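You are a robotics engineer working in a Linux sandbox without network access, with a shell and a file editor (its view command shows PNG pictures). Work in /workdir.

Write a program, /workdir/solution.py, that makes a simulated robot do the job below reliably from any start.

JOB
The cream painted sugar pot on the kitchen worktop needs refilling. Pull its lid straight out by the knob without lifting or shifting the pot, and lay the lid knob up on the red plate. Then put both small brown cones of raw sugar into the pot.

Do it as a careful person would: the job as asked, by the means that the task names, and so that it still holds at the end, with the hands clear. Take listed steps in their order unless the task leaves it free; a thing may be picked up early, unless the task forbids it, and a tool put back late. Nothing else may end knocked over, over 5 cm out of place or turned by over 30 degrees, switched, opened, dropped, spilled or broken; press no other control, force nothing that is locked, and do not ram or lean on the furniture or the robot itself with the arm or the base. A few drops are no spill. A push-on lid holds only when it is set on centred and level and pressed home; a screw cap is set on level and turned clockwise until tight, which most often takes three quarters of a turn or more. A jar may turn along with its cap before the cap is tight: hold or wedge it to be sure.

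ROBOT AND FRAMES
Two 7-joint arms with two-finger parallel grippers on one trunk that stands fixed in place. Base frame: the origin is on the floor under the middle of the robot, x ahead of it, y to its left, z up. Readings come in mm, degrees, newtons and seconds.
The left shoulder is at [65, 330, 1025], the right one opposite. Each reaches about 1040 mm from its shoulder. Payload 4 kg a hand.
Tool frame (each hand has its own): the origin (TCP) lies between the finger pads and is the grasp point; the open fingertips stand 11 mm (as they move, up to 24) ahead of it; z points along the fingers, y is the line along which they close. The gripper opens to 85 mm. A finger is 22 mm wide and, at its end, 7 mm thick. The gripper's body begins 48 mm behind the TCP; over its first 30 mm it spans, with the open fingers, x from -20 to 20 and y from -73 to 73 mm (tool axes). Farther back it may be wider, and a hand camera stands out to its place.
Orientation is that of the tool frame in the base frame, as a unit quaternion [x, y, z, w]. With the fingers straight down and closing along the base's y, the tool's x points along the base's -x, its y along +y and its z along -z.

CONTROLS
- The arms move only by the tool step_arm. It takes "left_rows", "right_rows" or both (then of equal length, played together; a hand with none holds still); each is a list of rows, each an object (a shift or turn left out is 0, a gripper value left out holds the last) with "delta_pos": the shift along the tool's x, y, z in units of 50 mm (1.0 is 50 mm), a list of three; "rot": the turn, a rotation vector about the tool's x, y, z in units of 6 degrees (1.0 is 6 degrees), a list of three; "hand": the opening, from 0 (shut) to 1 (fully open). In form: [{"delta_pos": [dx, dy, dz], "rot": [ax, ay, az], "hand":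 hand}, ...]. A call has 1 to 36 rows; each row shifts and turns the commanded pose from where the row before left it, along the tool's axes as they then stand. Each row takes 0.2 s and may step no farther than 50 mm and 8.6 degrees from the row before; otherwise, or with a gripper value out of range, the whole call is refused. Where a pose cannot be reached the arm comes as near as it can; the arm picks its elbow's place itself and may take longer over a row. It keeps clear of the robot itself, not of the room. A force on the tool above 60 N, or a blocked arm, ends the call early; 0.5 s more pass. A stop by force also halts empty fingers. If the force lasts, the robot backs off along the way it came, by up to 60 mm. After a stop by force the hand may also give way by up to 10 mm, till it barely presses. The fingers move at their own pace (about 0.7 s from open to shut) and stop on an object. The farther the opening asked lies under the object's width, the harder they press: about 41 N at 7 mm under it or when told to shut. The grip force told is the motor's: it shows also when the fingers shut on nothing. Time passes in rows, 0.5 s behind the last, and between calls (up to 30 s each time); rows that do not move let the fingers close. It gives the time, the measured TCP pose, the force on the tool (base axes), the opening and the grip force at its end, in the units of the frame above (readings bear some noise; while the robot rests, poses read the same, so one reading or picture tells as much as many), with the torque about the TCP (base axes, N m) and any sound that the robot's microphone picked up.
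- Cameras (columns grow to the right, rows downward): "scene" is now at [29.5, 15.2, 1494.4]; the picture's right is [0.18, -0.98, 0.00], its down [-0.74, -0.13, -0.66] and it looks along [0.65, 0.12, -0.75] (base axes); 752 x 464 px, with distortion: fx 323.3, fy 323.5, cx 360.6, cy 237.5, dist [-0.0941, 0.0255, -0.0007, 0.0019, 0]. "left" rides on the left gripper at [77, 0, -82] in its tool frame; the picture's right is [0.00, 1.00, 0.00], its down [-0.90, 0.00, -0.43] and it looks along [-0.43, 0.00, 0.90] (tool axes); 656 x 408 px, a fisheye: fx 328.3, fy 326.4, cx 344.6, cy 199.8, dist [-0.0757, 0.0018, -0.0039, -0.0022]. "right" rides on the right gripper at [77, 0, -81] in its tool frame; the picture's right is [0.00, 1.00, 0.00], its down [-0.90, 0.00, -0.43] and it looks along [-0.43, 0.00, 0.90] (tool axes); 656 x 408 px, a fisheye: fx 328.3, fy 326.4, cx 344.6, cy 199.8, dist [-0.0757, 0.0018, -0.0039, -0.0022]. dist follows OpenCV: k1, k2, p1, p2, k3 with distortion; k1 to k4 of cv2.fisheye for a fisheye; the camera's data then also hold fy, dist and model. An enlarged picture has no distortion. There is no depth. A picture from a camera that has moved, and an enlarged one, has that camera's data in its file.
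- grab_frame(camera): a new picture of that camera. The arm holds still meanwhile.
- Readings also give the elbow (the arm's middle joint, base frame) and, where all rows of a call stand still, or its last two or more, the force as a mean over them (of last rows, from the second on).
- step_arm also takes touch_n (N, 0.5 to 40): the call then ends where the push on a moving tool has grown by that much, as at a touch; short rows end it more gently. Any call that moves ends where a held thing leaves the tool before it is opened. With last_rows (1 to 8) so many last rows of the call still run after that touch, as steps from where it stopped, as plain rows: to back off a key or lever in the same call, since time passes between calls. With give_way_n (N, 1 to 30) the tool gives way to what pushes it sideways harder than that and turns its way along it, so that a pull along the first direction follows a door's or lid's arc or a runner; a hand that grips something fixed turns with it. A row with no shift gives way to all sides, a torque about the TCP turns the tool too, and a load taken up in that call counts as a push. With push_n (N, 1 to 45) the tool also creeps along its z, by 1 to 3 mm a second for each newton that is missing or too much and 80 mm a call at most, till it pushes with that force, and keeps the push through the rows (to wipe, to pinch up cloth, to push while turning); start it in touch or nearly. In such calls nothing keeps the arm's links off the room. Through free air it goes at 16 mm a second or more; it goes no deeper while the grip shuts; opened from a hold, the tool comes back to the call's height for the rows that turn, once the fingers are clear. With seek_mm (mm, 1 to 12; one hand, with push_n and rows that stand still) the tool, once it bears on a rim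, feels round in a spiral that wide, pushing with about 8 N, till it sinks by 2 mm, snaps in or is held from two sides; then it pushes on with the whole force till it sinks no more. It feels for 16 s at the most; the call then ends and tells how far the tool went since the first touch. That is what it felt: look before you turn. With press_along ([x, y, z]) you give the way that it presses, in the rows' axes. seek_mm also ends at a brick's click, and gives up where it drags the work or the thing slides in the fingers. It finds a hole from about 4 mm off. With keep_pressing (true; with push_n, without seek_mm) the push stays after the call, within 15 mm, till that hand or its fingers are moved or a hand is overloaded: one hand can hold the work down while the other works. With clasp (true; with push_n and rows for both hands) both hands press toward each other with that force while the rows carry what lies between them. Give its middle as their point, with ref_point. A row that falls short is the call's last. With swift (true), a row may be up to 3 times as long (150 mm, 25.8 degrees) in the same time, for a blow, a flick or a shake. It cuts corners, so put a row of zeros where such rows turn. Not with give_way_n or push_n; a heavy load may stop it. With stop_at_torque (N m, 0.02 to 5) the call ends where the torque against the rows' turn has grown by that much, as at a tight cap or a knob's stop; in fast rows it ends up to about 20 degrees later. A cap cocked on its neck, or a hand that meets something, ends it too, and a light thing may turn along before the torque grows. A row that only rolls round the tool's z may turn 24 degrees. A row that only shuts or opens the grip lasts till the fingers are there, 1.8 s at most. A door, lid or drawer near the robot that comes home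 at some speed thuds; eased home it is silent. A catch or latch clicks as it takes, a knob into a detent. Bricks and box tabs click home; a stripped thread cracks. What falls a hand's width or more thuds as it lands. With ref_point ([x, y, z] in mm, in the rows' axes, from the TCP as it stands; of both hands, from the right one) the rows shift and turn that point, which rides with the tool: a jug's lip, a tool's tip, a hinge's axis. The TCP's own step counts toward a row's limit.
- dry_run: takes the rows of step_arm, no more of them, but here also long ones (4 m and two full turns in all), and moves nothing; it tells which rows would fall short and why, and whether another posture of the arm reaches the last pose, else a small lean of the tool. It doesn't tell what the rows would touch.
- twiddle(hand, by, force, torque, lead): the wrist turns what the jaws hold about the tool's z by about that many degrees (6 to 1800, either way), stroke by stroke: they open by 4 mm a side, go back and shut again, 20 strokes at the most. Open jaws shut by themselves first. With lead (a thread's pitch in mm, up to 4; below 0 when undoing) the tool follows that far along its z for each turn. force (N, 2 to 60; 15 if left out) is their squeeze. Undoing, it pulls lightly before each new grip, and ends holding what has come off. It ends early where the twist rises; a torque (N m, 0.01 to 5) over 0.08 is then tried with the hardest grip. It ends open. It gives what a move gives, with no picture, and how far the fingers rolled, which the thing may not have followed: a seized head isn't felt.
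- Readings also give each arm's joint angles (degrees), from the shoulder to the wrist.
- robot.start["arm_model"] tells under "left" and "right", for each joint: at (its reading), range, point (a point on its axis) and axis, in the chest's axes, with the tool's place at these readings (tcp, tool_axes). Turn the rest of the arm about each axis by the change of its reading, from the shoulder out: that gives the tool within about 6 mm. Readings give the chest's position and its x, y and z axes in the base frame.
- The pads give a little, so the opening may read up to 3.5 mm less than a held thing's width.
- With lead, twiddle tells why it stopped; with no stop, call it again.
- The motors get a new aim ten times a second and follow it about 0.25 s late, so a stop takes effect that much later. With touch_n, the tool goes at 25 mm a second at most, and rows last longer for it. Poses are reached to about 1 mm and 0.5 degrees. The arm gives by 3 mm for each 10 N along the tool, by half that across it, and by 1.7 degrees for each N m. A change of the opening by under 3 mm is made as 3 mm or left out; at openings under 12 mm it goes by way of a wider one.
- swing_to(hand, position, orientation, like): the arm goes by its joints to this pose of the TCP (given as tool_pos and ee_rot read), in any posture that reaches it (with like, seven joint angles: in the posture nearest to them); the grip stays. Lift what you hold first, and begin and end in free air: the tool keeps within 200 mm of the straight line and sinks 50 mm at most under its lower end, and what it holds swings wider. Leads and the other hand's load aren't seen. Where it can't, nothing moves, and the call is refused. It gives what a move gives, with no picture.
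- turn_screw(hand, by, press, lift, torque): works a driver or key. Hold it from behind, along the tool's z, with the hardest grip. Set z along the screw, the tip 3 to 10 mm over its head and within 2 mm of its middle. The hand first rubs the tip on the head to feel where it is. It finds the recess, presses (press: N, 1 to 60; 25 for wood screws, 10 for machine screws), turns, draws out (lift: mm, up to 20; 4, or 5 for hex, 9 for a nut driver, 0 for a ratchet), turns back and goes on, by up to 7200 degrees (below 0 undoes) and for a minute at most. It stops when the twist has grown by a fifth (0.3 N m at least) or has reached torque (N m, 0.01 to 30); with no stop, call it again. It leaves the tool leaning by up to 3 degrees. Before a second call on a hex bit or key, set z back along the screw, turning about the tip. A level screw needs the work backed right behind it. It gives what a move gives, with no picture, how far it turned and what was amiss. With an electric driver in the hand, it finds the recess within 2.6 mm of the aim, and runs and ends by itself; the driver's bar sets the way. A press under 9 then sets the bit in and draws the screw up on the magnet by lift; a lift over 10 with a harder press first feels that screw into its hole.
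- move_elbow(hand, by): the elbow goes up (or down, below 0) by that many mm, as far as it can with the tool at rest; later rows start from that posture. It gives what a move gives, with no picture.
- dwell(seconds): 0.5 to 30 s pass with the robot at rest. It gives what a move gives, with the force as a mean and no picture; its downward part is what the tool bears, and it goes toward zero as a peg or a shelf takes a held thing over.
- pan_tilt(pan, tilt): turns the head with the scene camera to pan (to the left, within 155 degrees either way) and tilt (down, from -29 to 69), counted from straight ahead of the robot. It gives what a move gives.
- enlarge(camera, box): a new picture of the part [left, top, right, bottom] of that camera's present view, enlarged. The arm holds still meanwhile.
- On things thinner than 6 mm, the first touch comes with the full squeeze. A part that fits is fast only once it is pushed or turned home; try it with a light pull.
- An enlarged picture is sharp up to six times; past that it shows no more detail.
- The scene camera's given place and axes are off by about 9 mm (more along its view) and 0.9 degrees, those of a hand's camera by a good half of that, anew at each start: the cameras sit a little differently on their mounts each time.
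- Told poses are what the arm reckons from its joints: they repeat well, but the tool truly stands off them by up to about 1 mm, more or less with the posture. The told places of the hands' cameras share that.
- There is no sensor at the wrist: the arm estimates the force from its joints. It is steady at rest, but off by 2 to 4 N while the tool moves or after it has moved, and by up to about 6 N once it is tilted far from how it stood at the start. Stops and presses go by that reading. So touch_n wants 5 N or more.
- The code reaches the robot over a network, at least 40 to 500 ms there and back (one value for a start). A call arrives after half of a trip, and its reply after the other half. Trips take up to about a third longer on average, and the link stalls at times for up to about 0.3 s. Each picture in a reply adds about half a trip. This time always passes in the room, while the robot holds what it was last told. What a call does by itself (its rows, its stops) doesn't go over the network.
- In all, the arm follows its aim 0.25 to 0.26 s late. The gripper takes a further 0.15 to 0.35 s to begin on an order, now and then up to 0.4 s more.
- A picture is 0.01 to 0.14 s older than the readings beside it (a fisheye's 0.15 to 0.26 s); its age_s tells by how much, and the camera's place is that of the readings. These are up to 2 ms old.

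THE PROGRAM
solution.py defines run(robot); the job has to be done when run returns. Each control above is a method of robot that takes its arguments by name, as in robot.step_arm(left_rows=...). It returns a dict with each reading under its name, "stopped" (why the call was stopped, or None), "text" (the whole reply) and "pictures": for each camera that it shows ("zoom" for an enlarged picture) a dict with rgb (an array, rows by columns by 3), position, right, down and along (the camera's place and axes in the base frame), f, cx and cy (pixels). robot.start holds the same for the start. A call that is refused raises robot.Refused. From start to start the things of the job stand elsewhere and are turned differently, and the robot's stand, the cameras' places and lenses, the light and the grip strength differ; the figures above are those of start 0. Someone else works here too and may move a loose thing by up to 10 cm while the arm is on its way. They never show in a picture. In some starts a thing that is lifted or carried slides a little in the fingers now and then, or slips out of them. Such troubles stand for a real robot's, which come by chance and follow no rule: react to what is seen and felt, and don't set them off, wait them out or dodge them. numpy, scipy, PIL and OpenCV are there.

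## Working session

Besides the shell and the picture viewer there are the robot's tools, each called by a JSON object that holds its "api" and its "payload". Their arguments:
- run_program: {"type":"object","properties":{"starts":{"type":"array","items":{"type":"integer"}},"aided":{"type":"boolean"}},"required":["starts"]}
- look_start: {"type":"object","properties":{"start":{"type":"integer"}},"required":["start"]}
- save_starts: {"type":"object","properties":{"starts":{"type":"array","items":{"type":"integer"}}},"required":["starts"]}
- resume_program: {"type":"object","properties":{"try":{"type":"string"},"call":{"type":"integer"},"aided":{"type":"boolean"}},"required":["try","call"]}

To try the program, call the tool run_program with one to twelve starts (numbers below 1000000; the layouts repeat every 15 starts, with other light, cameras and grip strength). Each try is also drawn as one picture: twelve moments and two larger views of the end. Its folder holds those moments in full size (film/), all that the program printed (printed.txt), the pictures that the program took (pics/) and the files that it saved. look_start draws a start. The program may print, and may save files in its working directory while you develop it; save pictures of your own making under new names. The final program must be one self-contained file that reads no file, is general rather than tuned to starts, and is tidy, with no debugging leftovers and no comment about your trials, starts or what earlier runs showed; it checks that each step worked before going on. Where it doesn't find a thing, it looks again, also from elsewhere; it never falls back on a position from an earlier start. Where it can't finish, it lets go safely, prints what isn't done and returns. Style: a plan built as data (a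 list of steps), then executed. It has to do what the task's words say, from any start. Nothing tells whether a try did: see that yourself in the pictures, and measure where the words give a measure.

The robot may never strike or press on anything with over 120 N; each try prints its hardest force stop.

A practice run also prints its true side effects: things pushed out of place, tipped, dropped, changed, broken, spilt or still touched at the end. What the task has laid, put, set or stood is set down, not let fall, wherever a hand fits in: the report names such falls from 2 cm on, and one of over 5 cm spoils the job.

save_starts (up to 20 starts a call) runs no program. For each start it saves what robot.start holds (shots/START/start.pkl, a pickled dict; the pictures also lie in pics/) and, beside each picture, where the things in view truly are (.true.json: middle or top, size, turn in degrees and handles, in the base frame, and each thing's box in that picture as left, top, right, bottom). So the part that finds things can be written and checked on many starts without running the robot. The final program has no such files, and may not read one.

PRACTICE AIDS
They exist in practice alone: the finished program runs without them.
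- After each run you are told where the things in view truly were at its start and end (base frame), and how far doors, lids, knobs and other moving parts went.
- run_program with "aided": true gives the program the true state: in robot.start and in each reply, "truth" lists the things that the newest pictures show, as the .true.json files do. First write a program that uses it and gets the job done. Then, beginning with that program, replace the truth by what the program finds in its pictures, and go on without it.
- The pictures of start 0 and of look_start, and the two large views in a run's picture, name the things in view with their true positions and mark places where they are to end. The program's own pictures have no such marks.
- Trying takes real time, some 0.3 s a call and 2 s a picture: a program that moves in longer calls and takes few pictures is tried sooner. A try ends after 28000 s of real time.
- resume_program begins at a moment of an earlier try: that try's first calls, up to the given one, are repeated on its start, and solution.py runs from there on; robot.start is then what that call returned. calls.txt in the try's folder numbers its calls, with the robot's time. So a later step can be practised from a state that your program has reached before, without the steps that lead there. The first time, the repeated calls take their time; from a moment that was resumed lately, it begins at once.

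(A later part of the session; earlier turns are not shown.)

{"api": "run_program", "payload": {"starts": [1,2,10], "aided": true}}

```text
start 1: the program ran to its end; ended at 111 s after 88 calls; force stops 0; side effects: none; picture: runs/005_start1/film.png
truly, at the start (base frame, mm): sugar pot lid middle [220.0, 779.0, 1022.0], turned -90.0 degrees; stall plate middle [341.0, 586.0, 918.0], turned -113.0 degrees; small cone of raw sugar middle [185.0, 642.0, 928.0], turned 144.0 degrees; painted sugar pot middle [220.0, 779.0, 956.0], turned -90.0 degrees; small cone of raw sugar middle [53.0, 584.0, 928.0], turned -48.0 degrees; jar of mayonnaise middle [520.0, -190.0, 845.0], turned -70.0 degrees
truly, at the end (base frame, mm): sugar pot lid middle [341.0, 586.0, 936.0], turned -118.0 degrees; stall plate middle [341.0, 586.0, 918.0], turned -113.0 degrees; small cone of raw sugar middle [218.0, 782.0, 932.0], turned 149.0 degrees; painted sugar pot middle [220.0, 779.0, 956.0], turned -90.0 degrees; small cone of raw sugar middle [233.0, 797.0, 965.0], turned -63.0 degrees; jar of mayonnaise middle [520.0, -190.0, 845.0], turned -70.0 degrees; hand gel pump middle [130.0, 903.0, 1172.0], slid to -0.0 (shut 0.0, open 14.0); drinking glass middle [570.0, -320.0, 810.0], turned -90.0 degrees; tub lid middle [-20.0, 839.0, 1066.0], turned -90.0 degrees
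truly, parts that move: hand gel pump slides from 0 (shut) to 14 (open) mm: -0 at the start, -0 to -0 on the way, -0 at the end; back right burner knob turns from 0 (shut) to 160 (open) degrees: -0 at the start, -0 to -0 on the way, -0 at the end; front right burner knob turns from 0 (shut) to 160 (open) degrees: 0 at the start, 0 to 0 on the way, 0 at the end
9] stop None []
go [221.  781.8 990.7] | t 100.2 pos [220.3, 779.4, 998.6] F [2.7, -0.8, 0.6] w 25.3 g 41.6 J [-97.0, 12.8, -32.0, 109.5, 14.7, 35.2, -14.1] el [43.0, 417.8, 1436.2] stop stopped in row 12 (left hand): the force on the tool changed by as much as was asked; the commanded pose now lies on the row's line, as far along as the tool got []
  @ in [('lid', [341, 586, 936], 0), ('plate', [341, 586, 918], 0), ('sugar', [218, 783, 932], 0), ('pot', [220, 779, 956], 0), ('sugar', [224, 791, 971], 13)]
grip 29.8 | t 102.4 pos [219.9, 778.3, 997.6] F [2.0, -0.9, -0.3] w 29.4 g 0.1 J [-97.1, 12.7, -32.0, 109.8, 14.7, 35.0, -14.1] el [43.0, 417.8, 1436.2] stop None []
go [ 215.2  765.  1028.7] | t 103.9 pos [215.4, 764.9, 1029.3] F [1.2, -0.2, -0.2] w 29.4 g 0.1 J [-99.7, 8.3, -33.3, 108.1, 9.4, 40.1, -9.3] el [44.2, 386.0, 1442.3] stop None []
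go [ 203.7  731.7 1062. ] | t 105.5 pos [203.4, 732.5, 1061.3] F [1.4, -1.9, -0.8] w 85.1 g 0.1 J [-103.2, 0.8, -33.0, 108.8, 1.2, 45.2, -1.3] el [52.9, 331.2, 1446.0] stop None []
  @ inside [('lid', [341, 586, 936], 0), ('plate', [341, 586, 918], 0), ('sugar', [218, 782, 932], 0), ('pot', [220, 779, 956], 0), ('sugar', [233, 797, 965], 30)]
go [ 135.3  579.2 1195.1] | t 108.5 pos [134.3, 578.9, 1195.7] F [2.6, 0.4, 0.1] w 85.1 g 0.0 J [-104.8, -22.2, -9.1, 99.3, -16.9, 84.9, 35.9] el [96.0, 174.1, 1414.0] stop None []
  @ cones [('lid', [341, 586, 936], 0), ('plate', [341, 586, 918], 0), ('sugar', [218, 782, 932], 0), ('pot', [220, 779, 956], 0), ('sugar', [233, 797, 965], 30)]
go [ 254.8  506.2 1195.1] | t 110.5 pos [254.9, 506.3, 1194.3] F [1.8, -0.5, -0.6] w 85.1 g 0.2 J [-106.4, -30.7, -29.3, 98.6, -21.5, 87.2, 16.5] el [116.0, 119.0, 1385.0] stop None []
  @ cones [('lid', [341, 586, 936], 0), ('plate', [341, 586, 918], 0), ('sugar', [218, 782, 932], 0), ('pot', [220, 779, 956], 0), ('sugar', [233, 797, 965], 30)]
TRUTH {'sugar pot lid': [341.0, 586.0, 936.0], 'stall plate': [341.0, 586.0, 918.0], 'painted sugar pot': [220.0, 779.0, 956.0], 'jar of mayonnaise': [520.0, -190.0, 845.0], 'hand gel pump': [130.0, 903.0, 1172.0], 'tub lid': [-20.0, 839.0, 1066.0], 'storage tub': [-20.0, 839.0, 985.0], 'hand gel bottle': [130.0, 919.0, 1020.0], 'drinking glass': [570.0, -320.0, 810.0], 'cup of ground coffee': [250.0, 1019.0, 950.0], 'sponge': [370.0, 1000.0, 926.0], 'bottle of cooking oil': [-50.0, 999.0, 1055.0], 'back right burner knob': [-190.0, 465.0, 845.0], 'front right burner knob': [-290.0, 465.0, 845.0]}

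start 2: the program ran to its end; ended at 97 s after 88 calls; force stops 0; side effects: none; picture: runs/005_start2/film.png
truly, at the start (base frame, mm): sugar pot lid middle [733.0, 351.0, 1022.0], turned -135.0 degrees; stall plate middle [725.0, 174.0, 918.0], turned -135.0 degrees; small cone of raw sugar middle [409.0, 374.0, 928.0], turned -138.0 degrees; painted sugar pot middle [733.0, 351.0, 956.0], turned -135.0 degrees; small cone of raw sugar middle [590.0, 369.0, 928.0], turned 37.0 degrees
truly, at the end (base frame, mm): sugar pot lid middle [725.0, 174.0, 936.0], turned -150.0 degrees; stall plate middle [726.0, 174.0, 918.0], turned -135.0 degrees; small cone of raw sugar middle [735.0, 355.0, 932.0], turned -148.0 degrees; painted sugar pot middle [733.0, 351.0, 956.0], turned -135.0 degrees; small cone of raw sugar middle [745.0, 351.0, 968.0], turned 35.0 degrees; tub lid middle [605.0, 563.0, 1066.0], turned -135.0 degrees; hand gel pump middle [757.0, 502.0, 1172.0], slid to -0.0 (shut 0.0, open 14.0); storage tub middle [605.0, 563.0, 985.0], turned -135.0 degrees
truly, parts that move: hand gel pump slides from 0 (shut) to 14 (open) mm: -0 at the start, -0 to -0 on the way, -0 at the end; back right burner knob turns from 0 (shut) to 160 (open) degrees: -0 at the start, -0 to -0 on the way, -0 at the end; front right burner knob turns from 0 (shut) to 160 (open) degrees: 0 at the start, 0 to 0 on the way, 0 at the end; back middle burner knob turns from 0 (shut) to 160 (open) degrees: 0 at the start, 0 to 0 on the way, 0 at the end
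 37.4, 57.5, -23.4] el [297.0, 449.1, 1352.1] stop None []
go [736.  351.1 990.7] | t 85.6 pos [735.1, 351.3, 996.2] F [0.7, 0.6, 0.1] w 24.8 g 26.8 J [-23.7, 42.2, -43.8, 70.6, 38.8, 54.4, -24.2] el [313.1, 448.9, 1340.1] stop stopped in row 13 (left hand): the force on the tool changed by as much as was asked; the commanded pose now lies on the row's line, as far along as the tool got []
  @ in [('lid', [725, 174, 936], 0), ('plate', [726, 174, 918], 0), ('sugar', [735, 355, 932], 0), ('pot', [733, 351, 956], 0), ('sugar', [745, 352, 968], 0)]
grip 29.3 | t 87.2 pos [734.1, 350.9, 995.4] F [0.4, -0.1, -0.7] w 29.7 g 0.1 J [-23.8, 42.1, -43.8, 71.0, 38.8, 54.2, -24.4] el [312.1, 448.9, 1340.0] stop None []
go [ 718.2  350.5 1028.7] | t 88.6 pos [718.3, 350.5, 1028.7] F [0.1, 0.2, -0.7] w 29.7 g 0.1 J [-25.0, 38.7, -45.1, 70.8, 36.4, 57.2, -23.0] el [291.9, 445.9, 1355.9] stop None []
go [ 683.   349.4 1062. ] | t 90.3 pos [683.5, 349.8, 1062.0] F [0.3, -0.2, -0.9] w 85.0 g 0.1 J [-28.1, 33.2, -47.1, 73.9, 33.0, 59.4, -21.9] el [255.9, 443.0, 1378.8] stop None []
  @ inside [('lid', [725, 174, 936], 0), ('plate', [726, 174, 918], 0), ('sugar', [735, 355, 932], 0), ('pot', [733, 351, 956], 0), ('sugar', [745, 351, 968], 0)]
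go [ 451.1  361.1 1187.6] | t 94.5 pos [450.8, 361.7, 1186.3] F [1.0, -0.1, 2.0] w 85.0 g 0.0 J [-59.7, -21.0, -24.8, 111.1, -43.1, 57.0, 53.8] el [-22.0, 201.1, 1417.0] stop None []
  @ cones [('lid', [725, 174, 936], 0), ('plate', [726, 174, 918], 0), ('sugar', [735, 355, 932], 0), ('pot', [733, 351, 956], 0), ('sugar', [745, 351, 968], 0)]
go [ 436.9  221.8 1187.6] | t 97.0 pos [437.0, 221.7, 1189.9] F [-0.2, -1.0, -0.3] w 85.0 g 0.1 J [-59.1, -34.4, -38.1, 110.3, -44.6, 58.7, 34.6] el [-70.1, 127.1, 1369.9] stop None []
  @ cones [('lid', [725, 174, 936], 0), ('plate', [726, 174, 918], 0), ('sugar', [735, 355, 932], 0), ('pot', [733, 351, 956], 0), ('sugar', [745, 351, 968], 0)]
TRUTH {'sugar pot lid': [725.0, 174.0, 936.0], 'stall plate': [726.0, 174.0, 918.0], 'painted sugar pot': [733.0, 351.0, 956.0], 'tub lid': [605.0, 563.0, 1066.0], 'storage tub': [605.0, 563.0, 985.0], 'hand gel pump': [757.0, 502.0, 1172.0], 'hand gel bottle': [768.0, 513.0, 1020.0], 'back right burner knob': [265.0, 463.0, 845.0], 'bottle of cooking oil': [697.0, 697.0, 1055.0], 'cup of ground coffee': [923.0, 499.0, 950.0], 'sponge': [1040.0, 446.0, 926.0], 'front right burner knob': [194.0, 534.0, 845.0], 'back middle burner knob': [120.0, 608.0, 845.0]}

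start 10: the program ran to its end; ended at 119 s after 94 calls; force stops 0; side effects: none; picture: runs/005_start10/film.png
truly, at the start (base frame, mm): sugar pot lid middle [875.0, 400.0, 1022.0], turned -53.0 degrees; stall plate middle [788.0, 206.0, 918.0], turned -138.0 degrees; small cone of raw sugar middle [516.0, 424.0, 928.0], turned 141.0 degrees; painted sugar pot middle [875.0, 400.0, 956.0], turned -53.0 degrees; small cone of raw sugar middle [666.0, 354.0, 928.0], turned 103.0 degrees; back right burner knob middle [336.0, 463.0, 845.0], turned to -0.0 degrees (shut 0.0, open 160.0); front right burner knob middle [265.0, 534.0, 845.0], turned to 0.0 degrees (shut 0.0, open 160.0); tub lid middle [687.0, 614.0, 1066.0], turned -135.0 degrees; storage tub middle [687.0, 614.0, 985.0], turned -135.0 degrees; back middle burner knob middle [191.0, 608.0, 845.0], turned to 0.0 degrees (shut 0.0, open 160.0)
truly, at the end (base frame, mm): sugar pot lid middle [788.0, 205.0, 936.0], turned -72.0 degrees; stall plate middle [788.0, 206.0, 918.0], turned -138.0 degrees; small cone of raw sugar middle [881.0, 400.0, 932.0], turned 142.0 degrees; painted sugar pot middle [876.0, 400.0, 956.0], turned -53.0 degrees; small cone of raw sugar middle [898.0, 402.0, 967.0], turned 107.0 degrees; tub lid middle [687.0, 614.0, 1066.0], turned -135.0 degrees; hand gel pump middle [838.0, 554.0, 1172.0], slid to -0.0 (shut 0.0, open 14.0)
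truly, parts that move: back right burner knob turns from 0 (shut) to 160 (open) degrees: -0 at the start, -0 to -0 on the way, -0 at the end; front right burner knob turns from 0 (shut) to 160 (open) degrees: 0 at the start, 0 to 0 on the way, 0 at the end; back middle burner knob turns from 0 (shut) to 160 (open) degrees: 0 at the start, 0 to 0 on the way, 0 at the end; hand gel pump slides from 0 (shut) to 14 (open) mm: -0 at the start, -0 to -0 on the way, -0 at the end
1030], 9)]
go [ 858.9  398.5 1021.6] | t 104.4 pos [858.7, 398.8, 1023.0] F [0.8, -0.3, 0.9] w 23.9 g 31.9 J [-6.2, 47.9, -3.0, 47.8, 3.1, 49.4, -1.1] el [369.8, 369.0, 1307.2] stop None []
go [880.  400.3 991.3] | t 107.6 pos [880.2, 400.5, 997.5] F [0.0, -0.7, 4.5] w 23.9 g 31.5 J [-6.0, 52.1, -2.8, 44.1, 3.0, 48.4, -1.0] el [390.0, 369.8, 1282.8] stop None []
  @ in [('lid', [788, 205, 936], 0), ('plate', [788, 206, 918], 0), ('sugar', [881, 400, 932], 0), ('pot', [876, 400, 956], 0), ('sugar', [897, 402, 970], 6)]
grip 28.4 | t 110.8 pos [880.2, 400.6, 996.5] F [1.4, -0.6, 0.0] w 28.8 g 0.0 J [-6.1, 52.5, -3.0, 43.4, 2.8, 49.2, -0.9] el [391.0, 371.2, 1281.3] stop None []
go [ 856.   398.3 1025.7] | t 112.2 pos [855.6, 398.3, 1019.7] F [0.4, 0.7, -0.2] w 28.8 g 0.1 J [-6.3, 47.3, -3.1, 49.6, 2.8, 48.1, -1.1] el [367.0, 369.1, 1310.1] stop None []
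go [ 826.2  395.7 1062. ] | t 113.8 pos [826.1, 396.2, 1062.0] F [1.3, -0.1, 0.0] w 84.8 g 0.1 J [-6.5, 41.6, -3.3, 52.9, 2.8, 50.7, -1.1] el [336.0, 366.9, 1339.9] stop None []
  @ inside [('lid', [788, 205, 936], 0), ('plate', [788, 206, 918], 0), ('sugar', [881, 400, 932], 0), ('pot', [876, 400, 956], 0), ('sugar', [898, 402, 967], 12)]
go [ 547.7  383.  1187.6] | t 117.2 pos [547.1, 383.6, 1187.6] F [-0.1, 1.3, -1.5] w 84.8 g 0.0 J [-22.8, -4.8, -8.5, 101.6, -18.7, 40.9, 25.6] el [24.1, 321.0, 1444.0] stop None []
  @ cones [('lid', [788, 205, 936], 0), ('plate', [788, 206, 918], 0), ('sugar', [881, 400, 932], 0), ('pot', [876, 400, 956], 0), ('sugar', [898, 402, 967], 12)]
go [ 542.7  243.1 1187.6] | t 119.1 pos [543.2, 243.1, 1188.8] F [1.7, -0.5, -0.7] w 84.8 g 0.1 J [-17.7, -4.8, -30.3, 100.6, 8.6, 39.7, -15.8] el [21.1, 323.9, 1444.0] stop None []
  @ cones [('lid', [788, 205, 936], 0), ('plate', [788, 206, 918], 0), ('sugar', [881, 400, 932], 0), ('pot', [876, 400, 956], 0), ('sugar', [898, 402, 967], 12)]
TRUTH {'sugar pot lid': [788.0, 205.0, 936.0], 'stall plate': [788.0, 206.0, 918.0], 'painted sugar pot': [876.0, 400.0, 956.0], 'back right burner knob': [336.0, 463.0, 845.0], 'front right burner knob': [265.0, 534.0, 845.0], 'tub lid': [687.0, 614.0, 1066.0], 'storage tub': [687.0, 614.0, 985.0], 'back middle burner knob': [191.0, 608.0, 845.0], 'hand gel pump': [838.0, 554.0, 1172.0], 'hand gel bottle': [849.0, 565.0, 1020.0], 'cup of ground coffee': [1005.0, 551.0, 950.0], 'sponge': [1110.0, 446.0, 926.0], 'bottle of cooking oil': [779.0, 749.0, 1055.0], 'clear punnet': [615.0, 827.0, 963.0]}
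```

```bash
cd /workdir/dev; cat > quiet.py <<'EOF'
import builtins
_log = open('log.txt', 'w')
def print(*a): builtins.print(*a, file=_log, flush=True)
EOF
cat quiet.py base.py geo.py e4.py > ../solution.py
cat > events.py <<'EOF'
import sys,re,ast,os
for d in sys.argv[1:]:
    f=d+'/log.txt' if os.path.exists(d+'/log.txt') else d+'/printed.txt'
    print('==',d); prev={}; lastgo=''
    for l in open(f):
        if l.startswith('go') or l.startswith('grip'):
            m=re.search(r'\| t (\S+) pos (\[.*?\]).* w (\S+) g (\S+).* stop (.*) \[\]',l)
            if m and m[5]!='None' and 'changed by as much' not in m[5]: print('   STOP',m[1],m[2],m[3],m[5][:130])
            if m:
                w=float(m[3]); g=float(m[4])
                if g>10 and 'w' in prev and abs(w-prev['w'])>0.25: print('   width',m[1],m[2],prev['w'],'->',w)
                if g>10: prev['w']=w
                else: prev.pop('w',None)
                lastgo=m[1]+' '+m[2]
        if l.startswith('  @'):
            tag=l.split()[1]; T=ast.literal_eval(l[l.index('['):])
            for n,c,t in T:
                if n in('pot','plate'):
                    if n in prev and max(abs(a-b) for a,b in zip(c,prev[n]))>1: print('   MOVED',n,prev[n],c,tag,lastgo)
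                    prev[n]=c
                if t and tag not in('inside','cones','in') and not (n=='sugar' and 'pot' in prev and abs(c[0]-prev['pot'][0])<40 and abs(c[1]-prev['pot'][1])<40 and c[2]<990): print('   tilt',n,c,t,tag)
            cs=[c for n,c,t in T if n=='sugar' and c[2]<931]
            prev.setdefault('cones',[])
            for c in cs:
                if all(max(abs(a-b) for a,b in zip(c,o))>3 for o in prev['cones']):
                    if len(prev['cones'])>=2: print('   MOVED cone',prev['cones'],c,tag,lastgo)
                    prev['cones'].append(c)
EOF
python3 events.py ../runs/005*; grep choose ../runs/005*/printed.txt | sed 's/np.float64//g; s/\(\.[0-9]\)[0-9]*/\1/g'
```

```text
== ../runs/005_start1
   tilt lid [296, 545, 1044] 1 plate
   tilt lid [340, 586, 952] 1 plate_near
   MOVED cone [[185, 642, 928], [53, 584, 928]] [195, 709, 928] cone_near 48.8 [181.5, 635.1, 986.8]
   tilt sugar [198, 716, 1032] 14 pot
   tilt sugar [216, 771, 1030] 13 pot_near
== ../runs/005_start10
   STOP 24.9 [866.0, 399.5, 1074.9] 0.0 stopped in row 5 (left hand): the held thing left the tool; the commanded pose is now the measured one
   width 24.9 [866.0, 399.5, 1074.9] 22.0 -> 0.0
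   STOP 35.2 [866.7, 400.9, 1078.8] 0.0 stopped in row 4 (left hand): the held thing left the tool; the commanded pose is now the measured one
   width 35.2 [866.7, 400.9, 1078.8] 22.0 -> 0.0
   tilt sugar [811, 395, 1033] 10 pot
   tilt sugar [870, 399, 1031] 10 pot_near
   width 100.6 [796.5, 392.1, 1057.7] 25.2 -> 23.9
   tilt sugar [813, 394, 1030] 9 pot
   tilt sugar [873, 400, 1030] 9 pot_near
== ../runs/005_start2
   tilt lid [667, 188, 1045] 1 plate
   tilt lid [725, 174, 953] 1 plate_near
   MOVED cone [[409, 374, 928], [590, 369, 928]] [453, 349, 928] cone_near 39.7 [398.8, 376.5, 985.7]
../runs/005_start1/printed.txt:choose (2.0, 70.9, 30, (84.8), [(428.7), (450.1)])
../runs/005_start1/printed.txt:choose (0.0, 42.8, 30, (287.9), [(369.3), (394.4)])
../runs/005_start1/printed.txt:choose (7.0, 68.9, 18, (29.5), [(322.2), (398.4)])
../runs/005_start1/printed.txt:choose ((15.0), 71.0, 25, (19.9), [(333.6), (404.0)])
../runs/005_start1/printed.txt:choose (0.0, 70.9, 25, (79.4), [(454.0), (474.8)])
../runs/005_start1/printed.txt:choose ((17.0), 92.7, 12, (111.4), [(297.9), (381.4)])
../runs/005_start1/printed.txt:choose (0.0, 70.9, 25, (79.4), [(454.0), (474.8)])
../runs/005_start10/printed.txt:choose (3.0, 4.9, 35, (54.4), [(682.6), (695.6)])
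../runs/005_start10/printed.txt:choose (3.0, 5.0, 35, (53.5), [(682.7), (695.7)])
../runs/005_start10/printed.txt:choose (3.0, 5.2, 35, (51.0), [(682.0), (695.0)])
../runs/005_start10/printed.txt:choose (0.0, -9.7, 35, (250.7), [(614.0), (628.6)])
../runs/005_start10/printed.txt:choose (0.0, 11.7, 25, (113.1), [(382.2), (444.9)])
../runs/005_start10/printed.txt:choose (10.0, 4.9, 35, (54.4), [(681.0), (693.8)])
../runs/005_start10/printed.txt:choose (0.0, 2.2, 25, (58.4), [(505.8), (554.8)])
../runs/005_start10/printed.txt:choose (10.0, 4.9, 35, (54.3), [(681.9), (694.7)])
../runs/005_start2/printed.txt:choose (2.0, 1.8, 30, (69.7), [(583.3), (599.2)])
../runs/005_start2/printed.txt:choose (0.0, -13.2, 30, (223.8), [(594.8), (610.7)])
../runs/005_start2/printed.txt:choose (6.0, -12.7, 25, (118.3), [(303.5), (379.6)])
../runs/005_start2/printed.txt:choose (0.0, 2.8, 25, (112.3), [(324.2), (396.3)])
../runs/005_start2/printed.txt:choose (0.0, 1.8, 25, (65.3), [(610.4), (626.0)])
../runs/005_start2/printed.txt:choose (0.0, 4.2, 25, (57.1), [(438.6), (494.3)])
../runs/005_start2/printed.txt:choose (0.0, 1.8, 25, (65.3), [(610.4), (626.0)])
```

{"api": "run_program", "payload": {"starts": [3,4,5,6,7,8,9,11,12,13,14,15], "aided": true}}

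```text
start 3: the program ran to its end; ended at 124 s after 76 calls; force stops 0; side effects: none; picture: runs/006_start3/film.png
truly, at the start (base frame, mm): sugar pot lid middle [738.0, 420.0, 1022.0], turned -114.0 degrees; stall plate middle [775.0, 168.0, 918.0], turned -148.0 degrees; small cone of raw sugar middle [572.0, 289.0, 928.0], turned -102.0 degrees; painted sugar pot middle [738.0, 420.0, 956.0], turned -114.0 degrees; small cone of raw sugar middle [479.0, 424.0, 928.0], turned -61.0 degrees; tub lid middle [622.0, 580.0, 1066.0], turned -135.0 degrees; back right burner knob middle [265.0, 463.0, 845.0], turned to -0.0 degrees (shut 0.0, open 160.0); front right burner knob middle [194.0, 534.0, 845.0], turned to 0.0 degrees (shut 0.0, open 160.0); storage tub middle [622.0, 580.0, 985.0], turned -135.0 degrees; hand gel pump middle [773.0, 519.0, 1172.0], slid to -0.0 (shut 0.0, open 14.0); back middle burner knob middle [120.0, 608.0, 845.0], turned to 0.0 degrees (shut 0.0, open 160.0)
truly, at the end (base frame, mm): sugar pot lid middle [775.0, 167.0, 936.0], turned -133.0 degrees; stall plate middle [775.0, 168.0, 918.0], turned -148.0 degrees; small cone of raw sugar middle [742.0, 418.0, 932.0], turned -89.0 degrees; painted sugar pot middle [738.0, 420.0, 956.0], turned -114.0 degrees; small cone of raw sugar middle [752.0, 420.0, 968.0], turned -65.0 degrees; tub lid middle [622.0, 580.0, 1066.0], turned -135.0 degrees; hand gel pump middle [773.0, 519.0, 1172.0], slid to -0.0 (shut 0.0, open 14.0); storage tub middle [622.0, 580.0, 985.0], turned -135.0 degrees
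truly, parts that move: back right burner knob turns from 0 (shut) to 160 (open) degrees: -0 at the start, -0 to -0 on the way, -0 at the end; front right burner knob turns from 0 (shut) to 160 (open) degrees: 0 at the start, 0 to 0 on the way, 0 at the end; hand gel pump slides from 0 (shut) to 14 (open) mm: -0 at the start, -0 to -0 on the way, -0 at the end; back middle burner knob turns from 0 (shut) to 160 (open) degrees: 0 at the start, 0 to 0 on the way, 0 at the end

start 4: the program ran to its end; ended at 93 s after 76 calls; force stops 0; side effects: none; picture: runs/006_start4/film.png
truly, at the start (base frame, mm): sugar pot lid middle [768.0, 386.0, 1022.0], turned -135.0 degrees; stall plate middle [761.0, 209.0, 918.0], turned -135.0 degrees; small cone of raw sugar middle [614.0, 306.0, 928.0], turned -139.0 degrees; painted sugar pot middle [768.0, 386.0, 956.0], turned -135.0 degrees; small cone of raw sugar middle [557.0, 395.0, 928.0], turned -171.0 degrees; back right burner knob middle [300.0, 498.0, 845.0], turned to -0.0 degrees (shut 0.0, open 160.0); front right burner knob middle [229.0, 569.0, 845.0], turned to 0.0 degrees (shut 0.0, open 160.0)
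truly, at the end (base frame, mm): sugar pot lid middle [762.0, 209.0, 936.0], turned -149.0 degrees; stall plate middle [761.0, 209.0, 918.0], turned -135.0 degrees; small cone of raw sugar middle [752.0, 383.0, 933.0], turned -137.0 degrees; painted sugar pot middle [768.0, 386.0, 956.0], turned -135.0 degrees; small cone of raw sugar middle [782.0, 394.0, 934.0], turned 133.0 degrees; tub lid middle [641.0, 598.0, 1066.0], turned -135.0 degrees; hand gel pump middle [792.0, 538.0, 1172.0], slid to -0.0 (shut 0.0, open 14.0); storage tub middle [641.0, 598.0, 985.0], turned -135.0 degrees; jar of mayonnaise middle [340.0, -467.0, 845.0], turned -115.0 degrees
truly, parts that move: back right burner knob turns from 0 (shut) to 160 (open) degrees: -0 at the start, -0 to -0 on the way, -0 at the end; front right burner knob turns from 0 (shut) to 160 (open) degrees: 0 at the start, 0 to 0 on the way, 0 at the end; hand gel pump slides from 0 (shut) to 14 (open) mm: -0 at the start, -0 to -0 on the way, -0 at the end

start 5: the program ran to its end; ended at 108 s after 76 calls; force stops 0; side effects: none; picture: runs/006_start5/film.png
truly, at the start (base frame, mm): sugar pot lid middle [711.0, 405.0, 1022.0], turned -65.0 degrees; stall plate middle [779.0, 187.0, 918.0], turned -124.0 degrees; small cone of raw sugar middle [531.0, 272.0, 928.0], turned -44.0 degrees; painted sugar pot middle [711.0, 405.0, 956.0], turned -65.0 degrees; small cone of raw sugar middle [388.0, 428.0, 928.0], turned 164.0 degrees; back right burner knob middle [265.0, 463.0, 845.0], turned to -0.0 degrees (shut 0.0, open 160.0); front right burner knob middle [194.0, 534.0, 845.0], turned to 0.0 degrees (shut 0.0, open 160.0); tub lid middle [653.0, 611.0, 1066.0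], turned -135.0 degrees; storage tub middle [653.0, 611.0, 985.0], turned -135.0 degrees; back middle burner knob middle [120.0, 608.0, 845.0], turned to 0.0 degrees (shut 0.0, open 160.0)
truly, at the end (base frame, mm): sugar pot lid middle [779.0, 188.0, 936.0], turned -83.0 degrees; stall plate middle [779.0, 187.0, 918.0], turned -124.0 degrees; small cone of raw sugar middle [695.0, 403.0, 932.0], turned -38.0 degrees; painted sugar pot middle [711.0, 405.0, 956.0], turned -65.0 degrees; small cone of raw sugar middle [727.0, 409.0, 933.0], turned 105.0 degrees; tub lid middle [653.0, 611.0, 1066.0], turned -135.0 degrees
truly, parts that move: back right burner knob turns from 0 (shut) to 160 (open) degrees: -0 at the start, -0 to -0 on the way, -0 at the end; front right burner knob turns from 0 (shut) to 160 (open) degrees: 0 at the start, 0 to 0 on the way, 0 at the end; back middle burner knob turns from 0 (shut) to 160 (open) degrees: 0 at the start, 0 to 0 on the way, 0 at the end; hand gel pump slides from 0 (shut) to 14 (open) mm: -0 at the start, -0 to -0 on the way, -0 at the end; oven knob turns from 0 (shut) to 210 (open) degrees: -0 at the start, -0 to -0 on the way, -0 at the end

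start 6: the program ran to its end; ended at 111 s after 109 calls; force stops 0; side effects: none; picture: runs/006_start6/film.png
truly, at the start (base frame, mm): sugar pot lid middle [816.0, 363.0, 1022.0], turned -135.0 degrees; stall plate middle [809.0, 187.0, 918.0], turned -135.0 degrees; small cone of raw sugar middle [564.0, 387.0, 928.0], turned -45.0 degrees; painted sugar pot middle [816.0, 363.0, 956.0], turned -135.0 degrees; small cone of raw sugar middle [717.0, 385.0, 928.0], turned 124.0 degrees; back right burner knob middle [336.0, 463.0, 845.0], turned to -0.0 degrees (shut 0.0, open 160.0); front right burner knob middle [265.0, 534.0, 845.0], turned to 0.0 degrees (shut 0.0, open 160.0)
truly, at the end (base frame, mm): sugar pot lid middle [809.0, 187.0, 936.0], turned -145.0 degrees; stall plate middle [809.0, 187.0, 918.0], turned -135.0 degrees; small cone of raw sugar middle [552.0, 412.0, 924.0], turned -125.0 degrees; painted sugar pot middle [816.0, 363.0, 956.0], turned -135.0 degrees; small cone of raw sugar middle [717.0, 385.0, 928.0], turned 124.0 degrees; tub lid middle [689.0, 576.0, 1066.0], turned -135.0 degrees; storage tub middle [689.0, 576.0, 985.0], turned -135.0 degrees; back right burner knob middle [336.0, 463.0, 845.0], turned to -0.0 degrees (shut 0.0, open 160.0); hand gel bottle middle [851.0, 526.0, 1020.0], turned -45.0 degrees; hand gel pump middle [840.0, 515.0, 1172.0], slid to -0.0 (shut 0.0, open 14.0); front right burner knob middle [265.0, 534.0, 845.0], turned to 0.0 degrees (shut 0.0, open 160.0); bottle of cooking oil middle [781.0, 710.0, 1055.0], turned -45.0 degrees; clear punnet middle [615.0, 827.0, 963.0], turned -55.0 degrees
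truly, parts that move: back right burner knob turns from 0 (shut) to 160 (open) degrees: -0 at the start, -0 to -0 on the way, -0 at the end; front right burner knob turns from 0 (shut) to 160 (open) degrees: 0 at the start, 0 to 0 on the way, 0 at the end; hand gel pump slides from 0 (shut) to 14 (open) mm: -0 at the start, -0 to -0 on the way, -0 at the end; back middle burner knob turns from 0 (shut) to 160 (open) degrees: 0 at the start, 0 to 0 on the way, 0 at the end

start 7: the program ran to its end; ended at 91 s after 76 calls; force stops 0; side effects: none; picture: runs/006_start7/film.png
truly, at the start (base frame, mm): sugar pot lid middle [751.0, 444.0, 1022.0], turned -62.0 degrees; stall plate middle [768.0, 217.0, 918.0], turned -135.0 degrees; small cone of raw sugar middle [596.0, 442.0, 928.0], turned 169.0 degrees; painted sugar pot middle [751.0, 444.0, 956.0], turned -62.0 degrees; small cone of raw sugar middle [564.0, 398.0, 928.0], turned -139.0 degrees; back right burner knob middle [300.0, 498.0, 845.0], turned to -0.0 degrees (shut 0.0, open 160.0); tub lid middle [648.0, 605.0, 1066.0], turned -135.0 degrees; front right burner knob middle [229.0, 569.0, 845.0], turned to 0.0 degrees (shut 0.0, open 160.0); storage tub middle [648.0, 605.0, 985.0], turned -135.0 degrees
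truly, at the end (base frame, mm): sugar pot lid middle [768.0, 217.0, 936.0], turned -80.0 degrees; stall plate middle [768.0, 216.0, 918.0], turned -135.0 degrees; small cone of raw sugar middle [736.0, 451.0, 933.0], turned 142.0 degrees; painted sugar pot middle [751.0, 444.0, 956.0], turned -62.0 degrees; small cone of raw sugar middle [768.0, 445.0, 934.0], turned -111.0 degrees; tub lid middle [648.0, 605.0, 1066.0], turned -135.0 degrees; hand gel pump middle [799.0, 545.0, 1172.0], slid to -0.0 (shut 0.0, open 14.0); storage tub middle [648.0, 605.0, 985.0], turned -135.0 degrees; jar of mayonnaise middle [340.0, -467.0, 845.0], turned -115.0 degrees
truly, parts that move: back right burner knob turns from 0 (shut) to 160 (open) degrees: -0 at the start, -0 to -0 on the way, -0 at the end; front right burner knob turns from 0 (shut) to 160 (open) degrees: 0 at the start, 0 to 0 on the way, 0 at the end; hand gel pump slides from 0 (shut) to 14 (open) mm: -0 at the start, -0 to -0 on the way, -0 at the end

start 8: the program ran to its end; ended at 90 s after 76 calls; force stops 0; side effects: none; picture: runs/006_start8/film.png
truly, at the start (base frame, mm): sugar pot lid middle [749.0, 367.0, 1022.0], turned -135.0 degrees; stall plate middle [742.0, 190.0, 918.0], turned -135.0 degrees; small cone of raw sugar middle [535.0, 260.0, 928.0], turned 62.0 degrees; painted sugar pot middle [749.0, 367.0, 956.0], turned -135.0 degrees; small cone of raw sugar middle [546.0, 475.0, 928.0], turned 46.0 degrees; back right burner knob middle [265.0, 463.0, 845.0], turned to -0.0 degrees (shut 0.0, open 160.0); tub lid middle [621.0, 579.0, 1066.0], turned -135.0 degrees; front right burner knob middle [194.0, 534.0, 845.0], turned to 0.0 degrees (shut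 0.0, open 160.0); storage tub middle [621.0, 579.0, 985.0], turned -135.0 degrees
truly, at the end (base frame, mm): sugar pot lid middle [741.0, 189.0, 936.0], turned -147.0 degrees; stall plate middle [742.0, 190.0, 918.0], turned -135.0 degrees; small cone of raw sugar middle [733.0, 365.0, 932.0], turned 88.0 degrees; painted sugar pot middle [749.0, 367.0, 956.0], turned -135.0 degrees; small cone of raw sugar middle [764.0, 373.0, 934.0], turned 63.0 degrees; tub lid middle [621.0, 579.0, 1066.0], turned -135.0 degrees; hand gel pump middle [773.0, 518.0, 1172.0], slid to -0.0 (shut 0.0, open 14.0); storage tub middle [621.0, 579.0, 985.0], turned -135.0 degrees
truly, parts that move: back right burner knob turns from 0 (shut) to 160 (open) degrees: -0 at the start, -0 to -0 on the way, -0 at the end; front right burner knob turns from 0 (shut) to 160 (open) degrees: 0 at the start, 0 to 0 on the way, 0 at the end; hand gel pump slides from 0 (shut) to 14 (open) mm: -0 at the start, -0 to -0 on the way, -0 at the end; back middle burner knob turns from 0 (shut) to 160 (open) degrees: 0 at the start, 0 to 0 on the way, 0 at the end

start 9: the program ran to its end; ended at 102 s after 76 calls; force stops 0; side effects: none; picture: runs/006_start9/film.png
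truly, at the start (base frame, mm): sugar pot lid middle [781.0, 452.0, 1022.0], turned 144.0 degrees; stall plate middle [745.0, 182.0, 918.0], turned 40.0 degrees; small cone of raw sugar middle [692.0, 356.0, 928.0], turned -144.0 degrees; painted sugar pot middle [781.0, 452.0, 956.0], turned 144.0 degrees; small cone of raw sugar middle [602.0, 477.0, 928.0], turned -150.0 degrees; back right burner knob middle [265.0, 463.0, 845.0], turned to -0.0 degrees (shut 0.0, open 160.0); front right burner knob middle [194.0, 534.0, 845.0], turned to 0.0 degrees (shut 0.0, open 160.0); tub lid middle [657.0, 615.0, 1066.0], turned -135.0 degrees; storage tub middle [657.0, 615.0, 985.0], turned -135.0 degrees; back middle burner knob middle [120.0, 608.0, 845.0], turned to 0.0 degrees (shut 0.0, open 160.0)
truly, at the end (base frame, mm): sugar pot lid middle [746.0, 182.0, 936.0], turned 122.0 degrees; stall plate middle [745.0, 182.0, 918.0], turned 40.0 degrees; small cone of raw sugar middle [765.0, 452.0, 933.0], turned -143.0 degrees; painted sugar pot middle [781.0, 452.0, 956.0], turned 144.0 degrees; small cone of raw sugar middle [802.0, 450.0, 938.0], turned -131.0 degrees; tub lid middle [657.0, 615.0, 1066.0], turned -135.0 degrees; hand gel pump middle [808.0, 554.0, 1172.0], slid to -0.0 (shut 0.0, open 14.0)
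truly, parts that move: back right burner knob turns from 0 (shut) to 160 (open) degrees: -0 at the start, -0 to -0 on the way, -0 at the end; front right burner knob turns from 0 (shut) to 160 (open) degrees: 0 at the start, 0 to 0 on the way, 0 at the end; back middle burner knob turns from 0 (shut) to 160 (open) degrees: 0 at the start, 0 to 0 on the way, 0 at the end; hand gel pump slides from 0 (shut) to 14 (open) mm: -0 at the start, -0 to -0 on the way, -0 at the end

start 11: the program ran to its end; ended at 91 s after 76 calls; force stops 0; side effects: none; picture: runs/006_start11/film.png
truly, at the start (base frame, mm): sugar pot lid middle [753.0, 445.0, 1022.0], turned 47.0 degrees; stall plate middle [786.0, 246.0, 918.0], turned -135.0 degrees; small cone of raw sugar middle [650.0, 407.0, 928.0], turned 60.0 degrees; painted sugar pot middle [753.0, 445.0, 956.0], turned 47.0 degrees; small cone of raw sugar middle [611.0, 528.0, 928.0], turned -44.0 degrees; back right burner knob middle [300.0, 498.0, 845.0], turned to -0.0 degrees (shut 0.0, open 160.0); front right burner knob middle [229.0, 569.0, 845.0], turned to 0.0 degrees (shut 0.0, open 160.0)
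truly, at the end (base frame, mm): sugar pot lid middle [786.0, 246.0, 936.0], turned 30.0 degrees; stall plate middle [786.0, 246.0, 918.0], turned -135.0 degrees; small cone of raw sugar middle [742.0, 456.0, 933.0], turned 60.0 degrees; painted sugar pot middle [753.0, 445.0, 956.0], turned 47.0 degrees; small cone of raw sugar middle [768.0, 436.0, 935.0], turned -120.0 degrees; tub lid middle [666.0, 635.0, 1066.0], turned -135.0 degrees; jar of mayonnaise middle [340.0, -467.0, 845.0], turned -115.0 degrees
truly, parts that move: back right burner knob turns from 0 (shut) to 160 (open) degrees: -0 at the start, -0 to -0 on the way, -0 at the end; front right burner knob turns from 0 (shut) to 160 (open) degrees: 0 at the start, 0 to 0 on the way, 0 at the end; hand gel pump slides from 0 (shut) to 14 (open) mm: -0 at the start, -0 to -0 on the way, -0 at the end

start 12: the program ran to its end; ended at 150 s after 105 calls; force stops 0; side effects: none; picture: runs/006_start12/film.png
truly, at the start (base frame, mm): sugar pot lid middle [775.0, 393.0, 1022.0], turned -135.0 degrees; stall plate middle [735.0, 197.0, 918.0], turned -48.0 degrees; small cone of raw sugar middle [583.0, 449.0, 928.0], turned 146.0 degrees; painted sugar pot middle [775.0, 393.0, 956.0], turned -135.0 degrees; small cone of raw sugar middle [551.0, 313.0, 928.0], turned -180.0 degrees; back right burner knob middle [300.0, 498.0, 845.0], turned to -0.0 degrees (shut 0.0, open 160.0); front right burner knob middle [229.0, 569.0, 845.0], turned to 0.0 degrees (shut 0.0, open 160.0); tub lid middle [648.0, 605.0, 1066.0], turned -135.0 degrees; back middle burner knob middle [155.0, 643.0, 845.0], turned to 0.0 degrees (shut 0.0, open 160.0); storage tub middle [648.0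, 605.0, 985.0], turned -135.0 degrees
truly, at the end (base frame, mm): sugar pot lid middle [736.0, 197.0, 936.0], turned -151.0 degrees; stall plate middle [735.0, 197.0, 918.0], turned -48.0 degrees; painted sugar pot middle [775.0, 393.0, 956.0], turned -135.0 degrees; small cone of raw sugar middle [785.0, 393.0, 968.0], turned 156.0 degrees; tub lid middle [648.0, 605.0, 1066.0], turned -135.0 degrees; jar of mayonnaise middle [339.0, -467.0, 845.0], turned -115.0 degrees
truly, parts that move: back right burner knob turns from 0 (shut) to 160 (open) degrees: -0 at the start, -0 to -0 on the way, -0 at the end; front right burner knob turns from 0 (shut) to 160 (open) degrees: 0 at the start, 0 to 0 on the way, 0 at the end; back middle burner knob turns from 0 (shut) to 160 (open) degrees: 0 at the start, 0 to 0 on the way, 0 at the end; hand gel pump slides from 0 (shut) to 14 (open) mm: -0 at the start, -0 to -0 on the way, -0 at the end

start 13: the program ran to its end; ended at 99 s after 76 calls; force stops 0; side effects: none; picture: runs/006_start13/film.png
truly, at the start (base frame, mm): sugar pot lid middle [801.0, 480.0, 1022.0], turned 147.0 degrees; stall plate middle [803.0, 252.0, 918.0], turned -135.0 degrees; small cone of raw sugar middle [478.0, 441.0, 928.0], turned 24.0 degrees; painted sugar pot middle [801.0, 480.0, 956.0], turned 147.0 degrees; small cone of raw sugar middle [560.0, 420.0, 928.0], turned 6.0 degrees; back right burner knob middle [300.0, 498.0, 845.0], turned to -0.0 degrees (shut 0.0, open 160.0)
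truly, at the end (base frame, mm): sugar pot lid middle [804.0, 252.0, 936.0], turned 130.0 degrees; stall plate middle [803.0, 252.0, 918.0], turned -135.0 degrees; small cone of raw sugar middle [806.0, 480.0, 932.0], turned 21.0 degrees; painted sugar pot middle [801.0, 480.0, 956.0], turned 147.0 degrees; small cone of raw sugar middle [811.0, 481.0, 968.0], turned 7.0 degrees; tub lid middle [683.0, 641.0, 1066.0], turned -135.0 degrees; hand gel pump middle [834.0, 580.0, 1172.0], slid to -0.0 (shut 0.0, open 14.0); jar of mayonnaise middle [339.0, -467.0, 845.0], turned -115.0 degrees; storage tub middle [683.0, 641.0, 985.0], turned -135.0 degrees
truly, parts that move: back right burner knob turns from 0 (shut) to 160 (open) degrees: -0 at the start, -0 to -0 on the way, -0 at the end; hand gel pump slides from 0 (shut) to 14 (open) mm: -0 at the start, -0 to -0 on the way, -0 at the end; front right burner knob turns from 0 (shut) to 160 (open) degrees: 0 at the start, 0 to 0 on the way, 0 at the end; back middle burner knob turns from 0 (shut) to 160 (open) degrees: 0 at the start, 0 to 0 on the way, 0 at the end

start 14: the program ran to its end; ended at 115 s after 106 calls; force stops 0; side effects: none; picture: runs/006_start14/film.png
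truly, at the start (base frame, mm): sugar pot lid middle [732.0, 351.0, 1022.0], turned -135.0 degrees; stall plate middle [725.0, 174.0, 918.0], turned -135.0 degrees; small cone of raw sugar middle [593.0, 271.0, 928.0], turned 78.0 degrees; painted sugar pot middle [732.0, 351.0, 956.0], turned -135.0 degrees; small cone of raw sugar middle [614.0, 382.0, 928.0], turned -79.0 degrees; back right burner knob middle [265.0, 463.0, 845.0], turned to -0.0 degrees (shut 0.0, open 160.0); tub lid middle [605.0, 563.0, 1066.0], turned -135.0 degrees; front right burner knob middle [194.0, 534.0, 845.0], turned to 0.0 degrees (shut 0.0, open 160.0); storage tub middle [605.0, 563.0, 985.0], turned -135.0 degrees
truly, at the end (base frame, mm): sugar pot lid middle [726.0, 173.0, 936.0], turned -148.0 degrees; stall plate middle [725.0, 174.0, 918.0], turned -135.0 degrees; painted sugar pot middle [732.0, 351.0, 956.0], turned -135.0 degrees; small cone of raw sugar middle [566.0, 306.0, 924.0], turned -66.0 degrees; tub lid middle [605.0, 563.0, 1066.0], turned -135.0 degrees; storage tub middle [605.0, 563.0, 985.0], turned -135.0 degrees; hand gel bottle middle [768.0, 514.0, 1020.0], turned -45.0 degrees; back right burner knob middle [265.0, 463.0, 845.0], turned to -0.0 degrees (shut 0.0, open 160.0); bottle of cooking oil middle [697.0, 697.0, 1055.0], turned -45.0 degrees; cup of ground coffee middle [923.0, 499.0, 950.0], turned -135.0 degrees
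truly, parts that move: back right burner knob turns from 0 (shut) to 160 (open) degrees: -0 at the start, -0 to -0 on the way, -0 at the end; front right burner knob turns from 0 (shut) to 160 (open) degrees: 0 at the start, 0 to 0 on the way, 0 at the end; hand gel pump slides from 0 (shut) to 14 (open) mm: -0 at the start, -0 to -0 on the way, -0 at the end

start 15: the program ran to its end; ended at 179 s after 116 calls; force stops 0; side effects: none; picture: runs/006_start15/film.png
truly, at the start (base frame, mm): sugar pot lid middle [744.0, 433.0, 1022.0], turned 115.0 degrees; stall plate middle [773.0, 221.0, 918.0], turned -135.0 degrees; small cone of raw sugar middle [678.0, 337.0, 928.0], turned -68.0 degrees; painted sugar pot middle [744.0, 433.0, 956.0], turned 115.0 degrees; small cone of raw sugar middle [515.0, 285.0, 928.0], turned 165.0 degrees; back right burner knob middle [265.0, 463.0, 845.0], turned to -0.0 degrees (shut 0.0, open 160.0); tub lid middle [653.0, 610.0, 1066.0], turned -135.0 degrees; front right burner knob middle [194.0, 534.0, 845.0], turned to 0.0 degrees (shut 0.0, open 160.0); storage tub middle [653.0, 610.0, 985.0], turned -135.0 degrees
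truly, at the end (base frame, mm): sugar pot lid middle [773.0, 221.0, 936.0], turned 95.0 degrees; stall plate middle [773.0, 221.0, 918.0], turned -135.0 degrees; small cone of raw sugar middle [729.0, 434.0, 932.0], turned -54.0 degrees; painted sugar pot middle [744.0, 433.0, 956.0], turned 115.0 degrees; small cone of raw sugar middle [761.0, 434.0, 934.0], turned 144.0 degrees; hand gel bottle middle [815.0, 561.0, 1020.0], turned -45.0 degrees; tub lid middle [653.0, 610.0, 1066.0], turned -135.0 degrees; storage tub middle [653.0, 610.0, 985.0], turned -135.0 degrees; cup of ground coffee middle [971.0, 547.0, 950.0], turned -135.0 degrees; bottle of cooking oil middle [745.0, 745.0, 1055.0], turned -45.0 degrees; sponge middle [1040.0, 446.0, 926.0]; clear punnet middle [544.0, 827.0, 963.0], turned -55.0 degrees
truly, parts that move: back right burner knob turns from 0 (shut) to 160 (open) degrees: -0 at the start, -0 to -0 on the way, -0 at the end; front right burner knob turns from 0 (shut) to 160 (open) degrees: 0 at the start, 0 to 0 on the way, 0 at the end; hand gel pump slides from 0 (shut) to 14 (open) mm: -0 at the start, -0 to -0 on the way, -0 at the end
```

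```bash
cd /workdir/dev; python3 events.py ../runs/006* | sed 's/; the commanded pose.*//; s/stopped in row [0-9]* (left hand)://; s/\.[0-9]\b//g' | uniq | cut -c1-130 | awk '/^==/{n=0} {if(n++<14)print}'; ls ../runs/006_start6; df -h /workdir | tail -1
```

```text
== ../runs/006_start11
   tilt lid [727, 253, 1045] 1 plate
   tilt lid [786, 247, 952] 1 plate_near
   tilt sugar [682, 433, 1030] 13 pot
   tilt sugar [741, 442, 1030] 13 pot_near
== ../runs/006_start12
   width 62 [695, 385, 1057] 25 -> 23
   tilt sugar [708, 386, 1025] 3 pot
   tilt sugar [767, 392, 1025] 3 pot_near
   STOP 91 [662, 371, 1058] 0  the held thing left the tool
   width 91 [662, 371, 1058] 25 -> 0
   MOVED cone [[583, 449, 928], [551, 313, 928]] [617, 429, 928] pot 91 [662, 371, 1058]
   MOVED cone [[583, 449, 928], [551, 313, 928], [617, 429, 928]] [573, 492, 928] cone_near 105 [606, 427, 985]
   width 130 [696, 386, 1056] 25 -> 23
   tilt sugar [706, 387, 1025] 9 pot
   tilt sugar [765, 391, 1028] 9 pot_near
== ../runs/006_start13
   width 84 [781, 476, 1057] 24 -> 23
   tilt sugar [792, 478, 1027] 2 pot_near
== ../runs/006_start14
   tilt lid [667, 187, 1045] 1 plate
   tilt lid [726, 173, 943] 1 plate_near
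   MOVED cone [[593, 271, 928], [614, 382, 928]] [736, 364, 928] inside 60 [681, 349, 1061]
   MOVED cone [[593, 271, 928], [614, 382, 928], [736, 364, 928]] [586, 336, 928] cone_near 65 [603, 381, 986]
   MOVED cone [[593, 271, 928], [614, 382, 928], [736, 364, 928], [586, 336, 928]] [577, 321, 928] cones 69 [450, 361, 1187]
   STOP 82 [567, 320, 1017] 0  the held thing left the tool
   width 82 [567, 320, 1017] 25 -> 0
   tilt sugar [545, 298, 924] 99 lost
   MOVED cone [[593, 271, 928], [614, 382, 928], [736, 364, 928], [586, 336, 928], [577, 321, 928]] [545, 298, 924] lost 82 [567, 
   tilt sugar [545, 298, 924] 99 cone
   tilt sugar [545, 298, 924] 99 cone_near
   STOP 97 [534, 298, 955] 0  the held thing left the tool
   STOP 98 [534, 299, 985] 0  the held thing left the tool
== ../runs/006_start15
   tilt lid [714, 231, 1046] 1 plate
   tilt lid [773, 220, 952] 1 plate_near
   MOVED cone [[678, 337, 928], [515, 285, 928]] [610, 295, 928] cone_near 58 [667, 339, 985]
   tilt sugar [675, 423, 1031] 1 pot
   tilt sugar [735, 432, 1031] 1 pot_near
   STOP 114 [504, 286, 1022] 0  the held thing left the tool
   width 114 [504, 286, 1022] 24 -> 0
   MOVED cone [[678, 337, 928], [515, 285, 928], [610, 295, 928]] [485, 284, 928] lost 114 [504, 286, 1022]
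   STOP 136 [474, 284, 1057] 0  the held thing left the tool
   width 136 [474, 284, 1057] 25 -> 0
   MOVED cone [[678, 337, 928], [515, 285, 928], [610, 295, 928], [485, 284, 928]] [467, 289, 928] lost 136 [474, 284, 1057]
   width 163 [665, 422, 1056] 24 -> 23
   tilt sugar [675, 424, 1026] 2 pot
== ../runs/006_start3
   tilt lid [716, 180, 1045] 1 plate
   tilt lid [775, 167, 952] 1 plate_near
   tilt sugar [670, 410, 1030] 1 pot
   tilt sugar [727, 417, 1031] 1 pot_near
   tilt sugar [670, 411, 1031] 1 pot
   tilt sugar [727, 418, 1032] 1 pot_near
== ../runs/006_start4
== ../runs/006_start5
   tilt sugar [643, 399, 1031] 7 pot
   tilt sugar [702, 405, 1029] 7 pot_near
== ../runs/006_start6
   STOP 23 [809, 362, 1077] 0  the held thing left the tool
   width 23 [809, 362, 1077] 21 -> 0
   tilt lid [750, 198, 1047] 1 plate
   STOP 57 [553, 386, 1059] 0  the held thing left the tool
   width 57 [553, 386, 1059] 25 -> 0
   tilt sugar [522, 410, 924] 99 lost
   MOVED cone [[564, 387, 928], [717, 385, 928]] [522, 410, 924] lost 57 [553, 386, 1059]
   tilt sugar [524, 409, 924] 99 cone
   tilt sugar [524, 409, 924] 99 cone_near
   STOP 66 [511, 408, 985] 0  the held thing left the tool
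   tilt sugar [535, 412, 924] 99 lost
   MOVED cone [[564, 387, 928], [717, 385, 928], [522, 410, 924]] [535, 412, 924] lost 66 [511, 408, 985]
   tilt sugar [535, 412, 924] 99 cone
== ../runs/006_start7
   tilt sugar [683, 432, 1030] 1 pot
   tilt sugar [742, 442, 1030] 1 pot_near
   tilt sugar [683, 433, 1030] 1 pot
   tilt sugar [742, 442, 1031] 1 pot_near
== ../runs/006_start8
   tilt sugar [680, 362, 1030] 13 pot
   tilt sugar [738, 365, 1030] 13 pot_near
   width 78 [735, 365, 1024] 25 -> 23
== ../runs/006_start9
   width 90 [785, 453, 997] 24 -> 23
calls.txt
film
film.png
keep.pkl
log.txt
pics
printed.txt
solution.py
/dev/vda        252G  2.3G   79G   3% /
```

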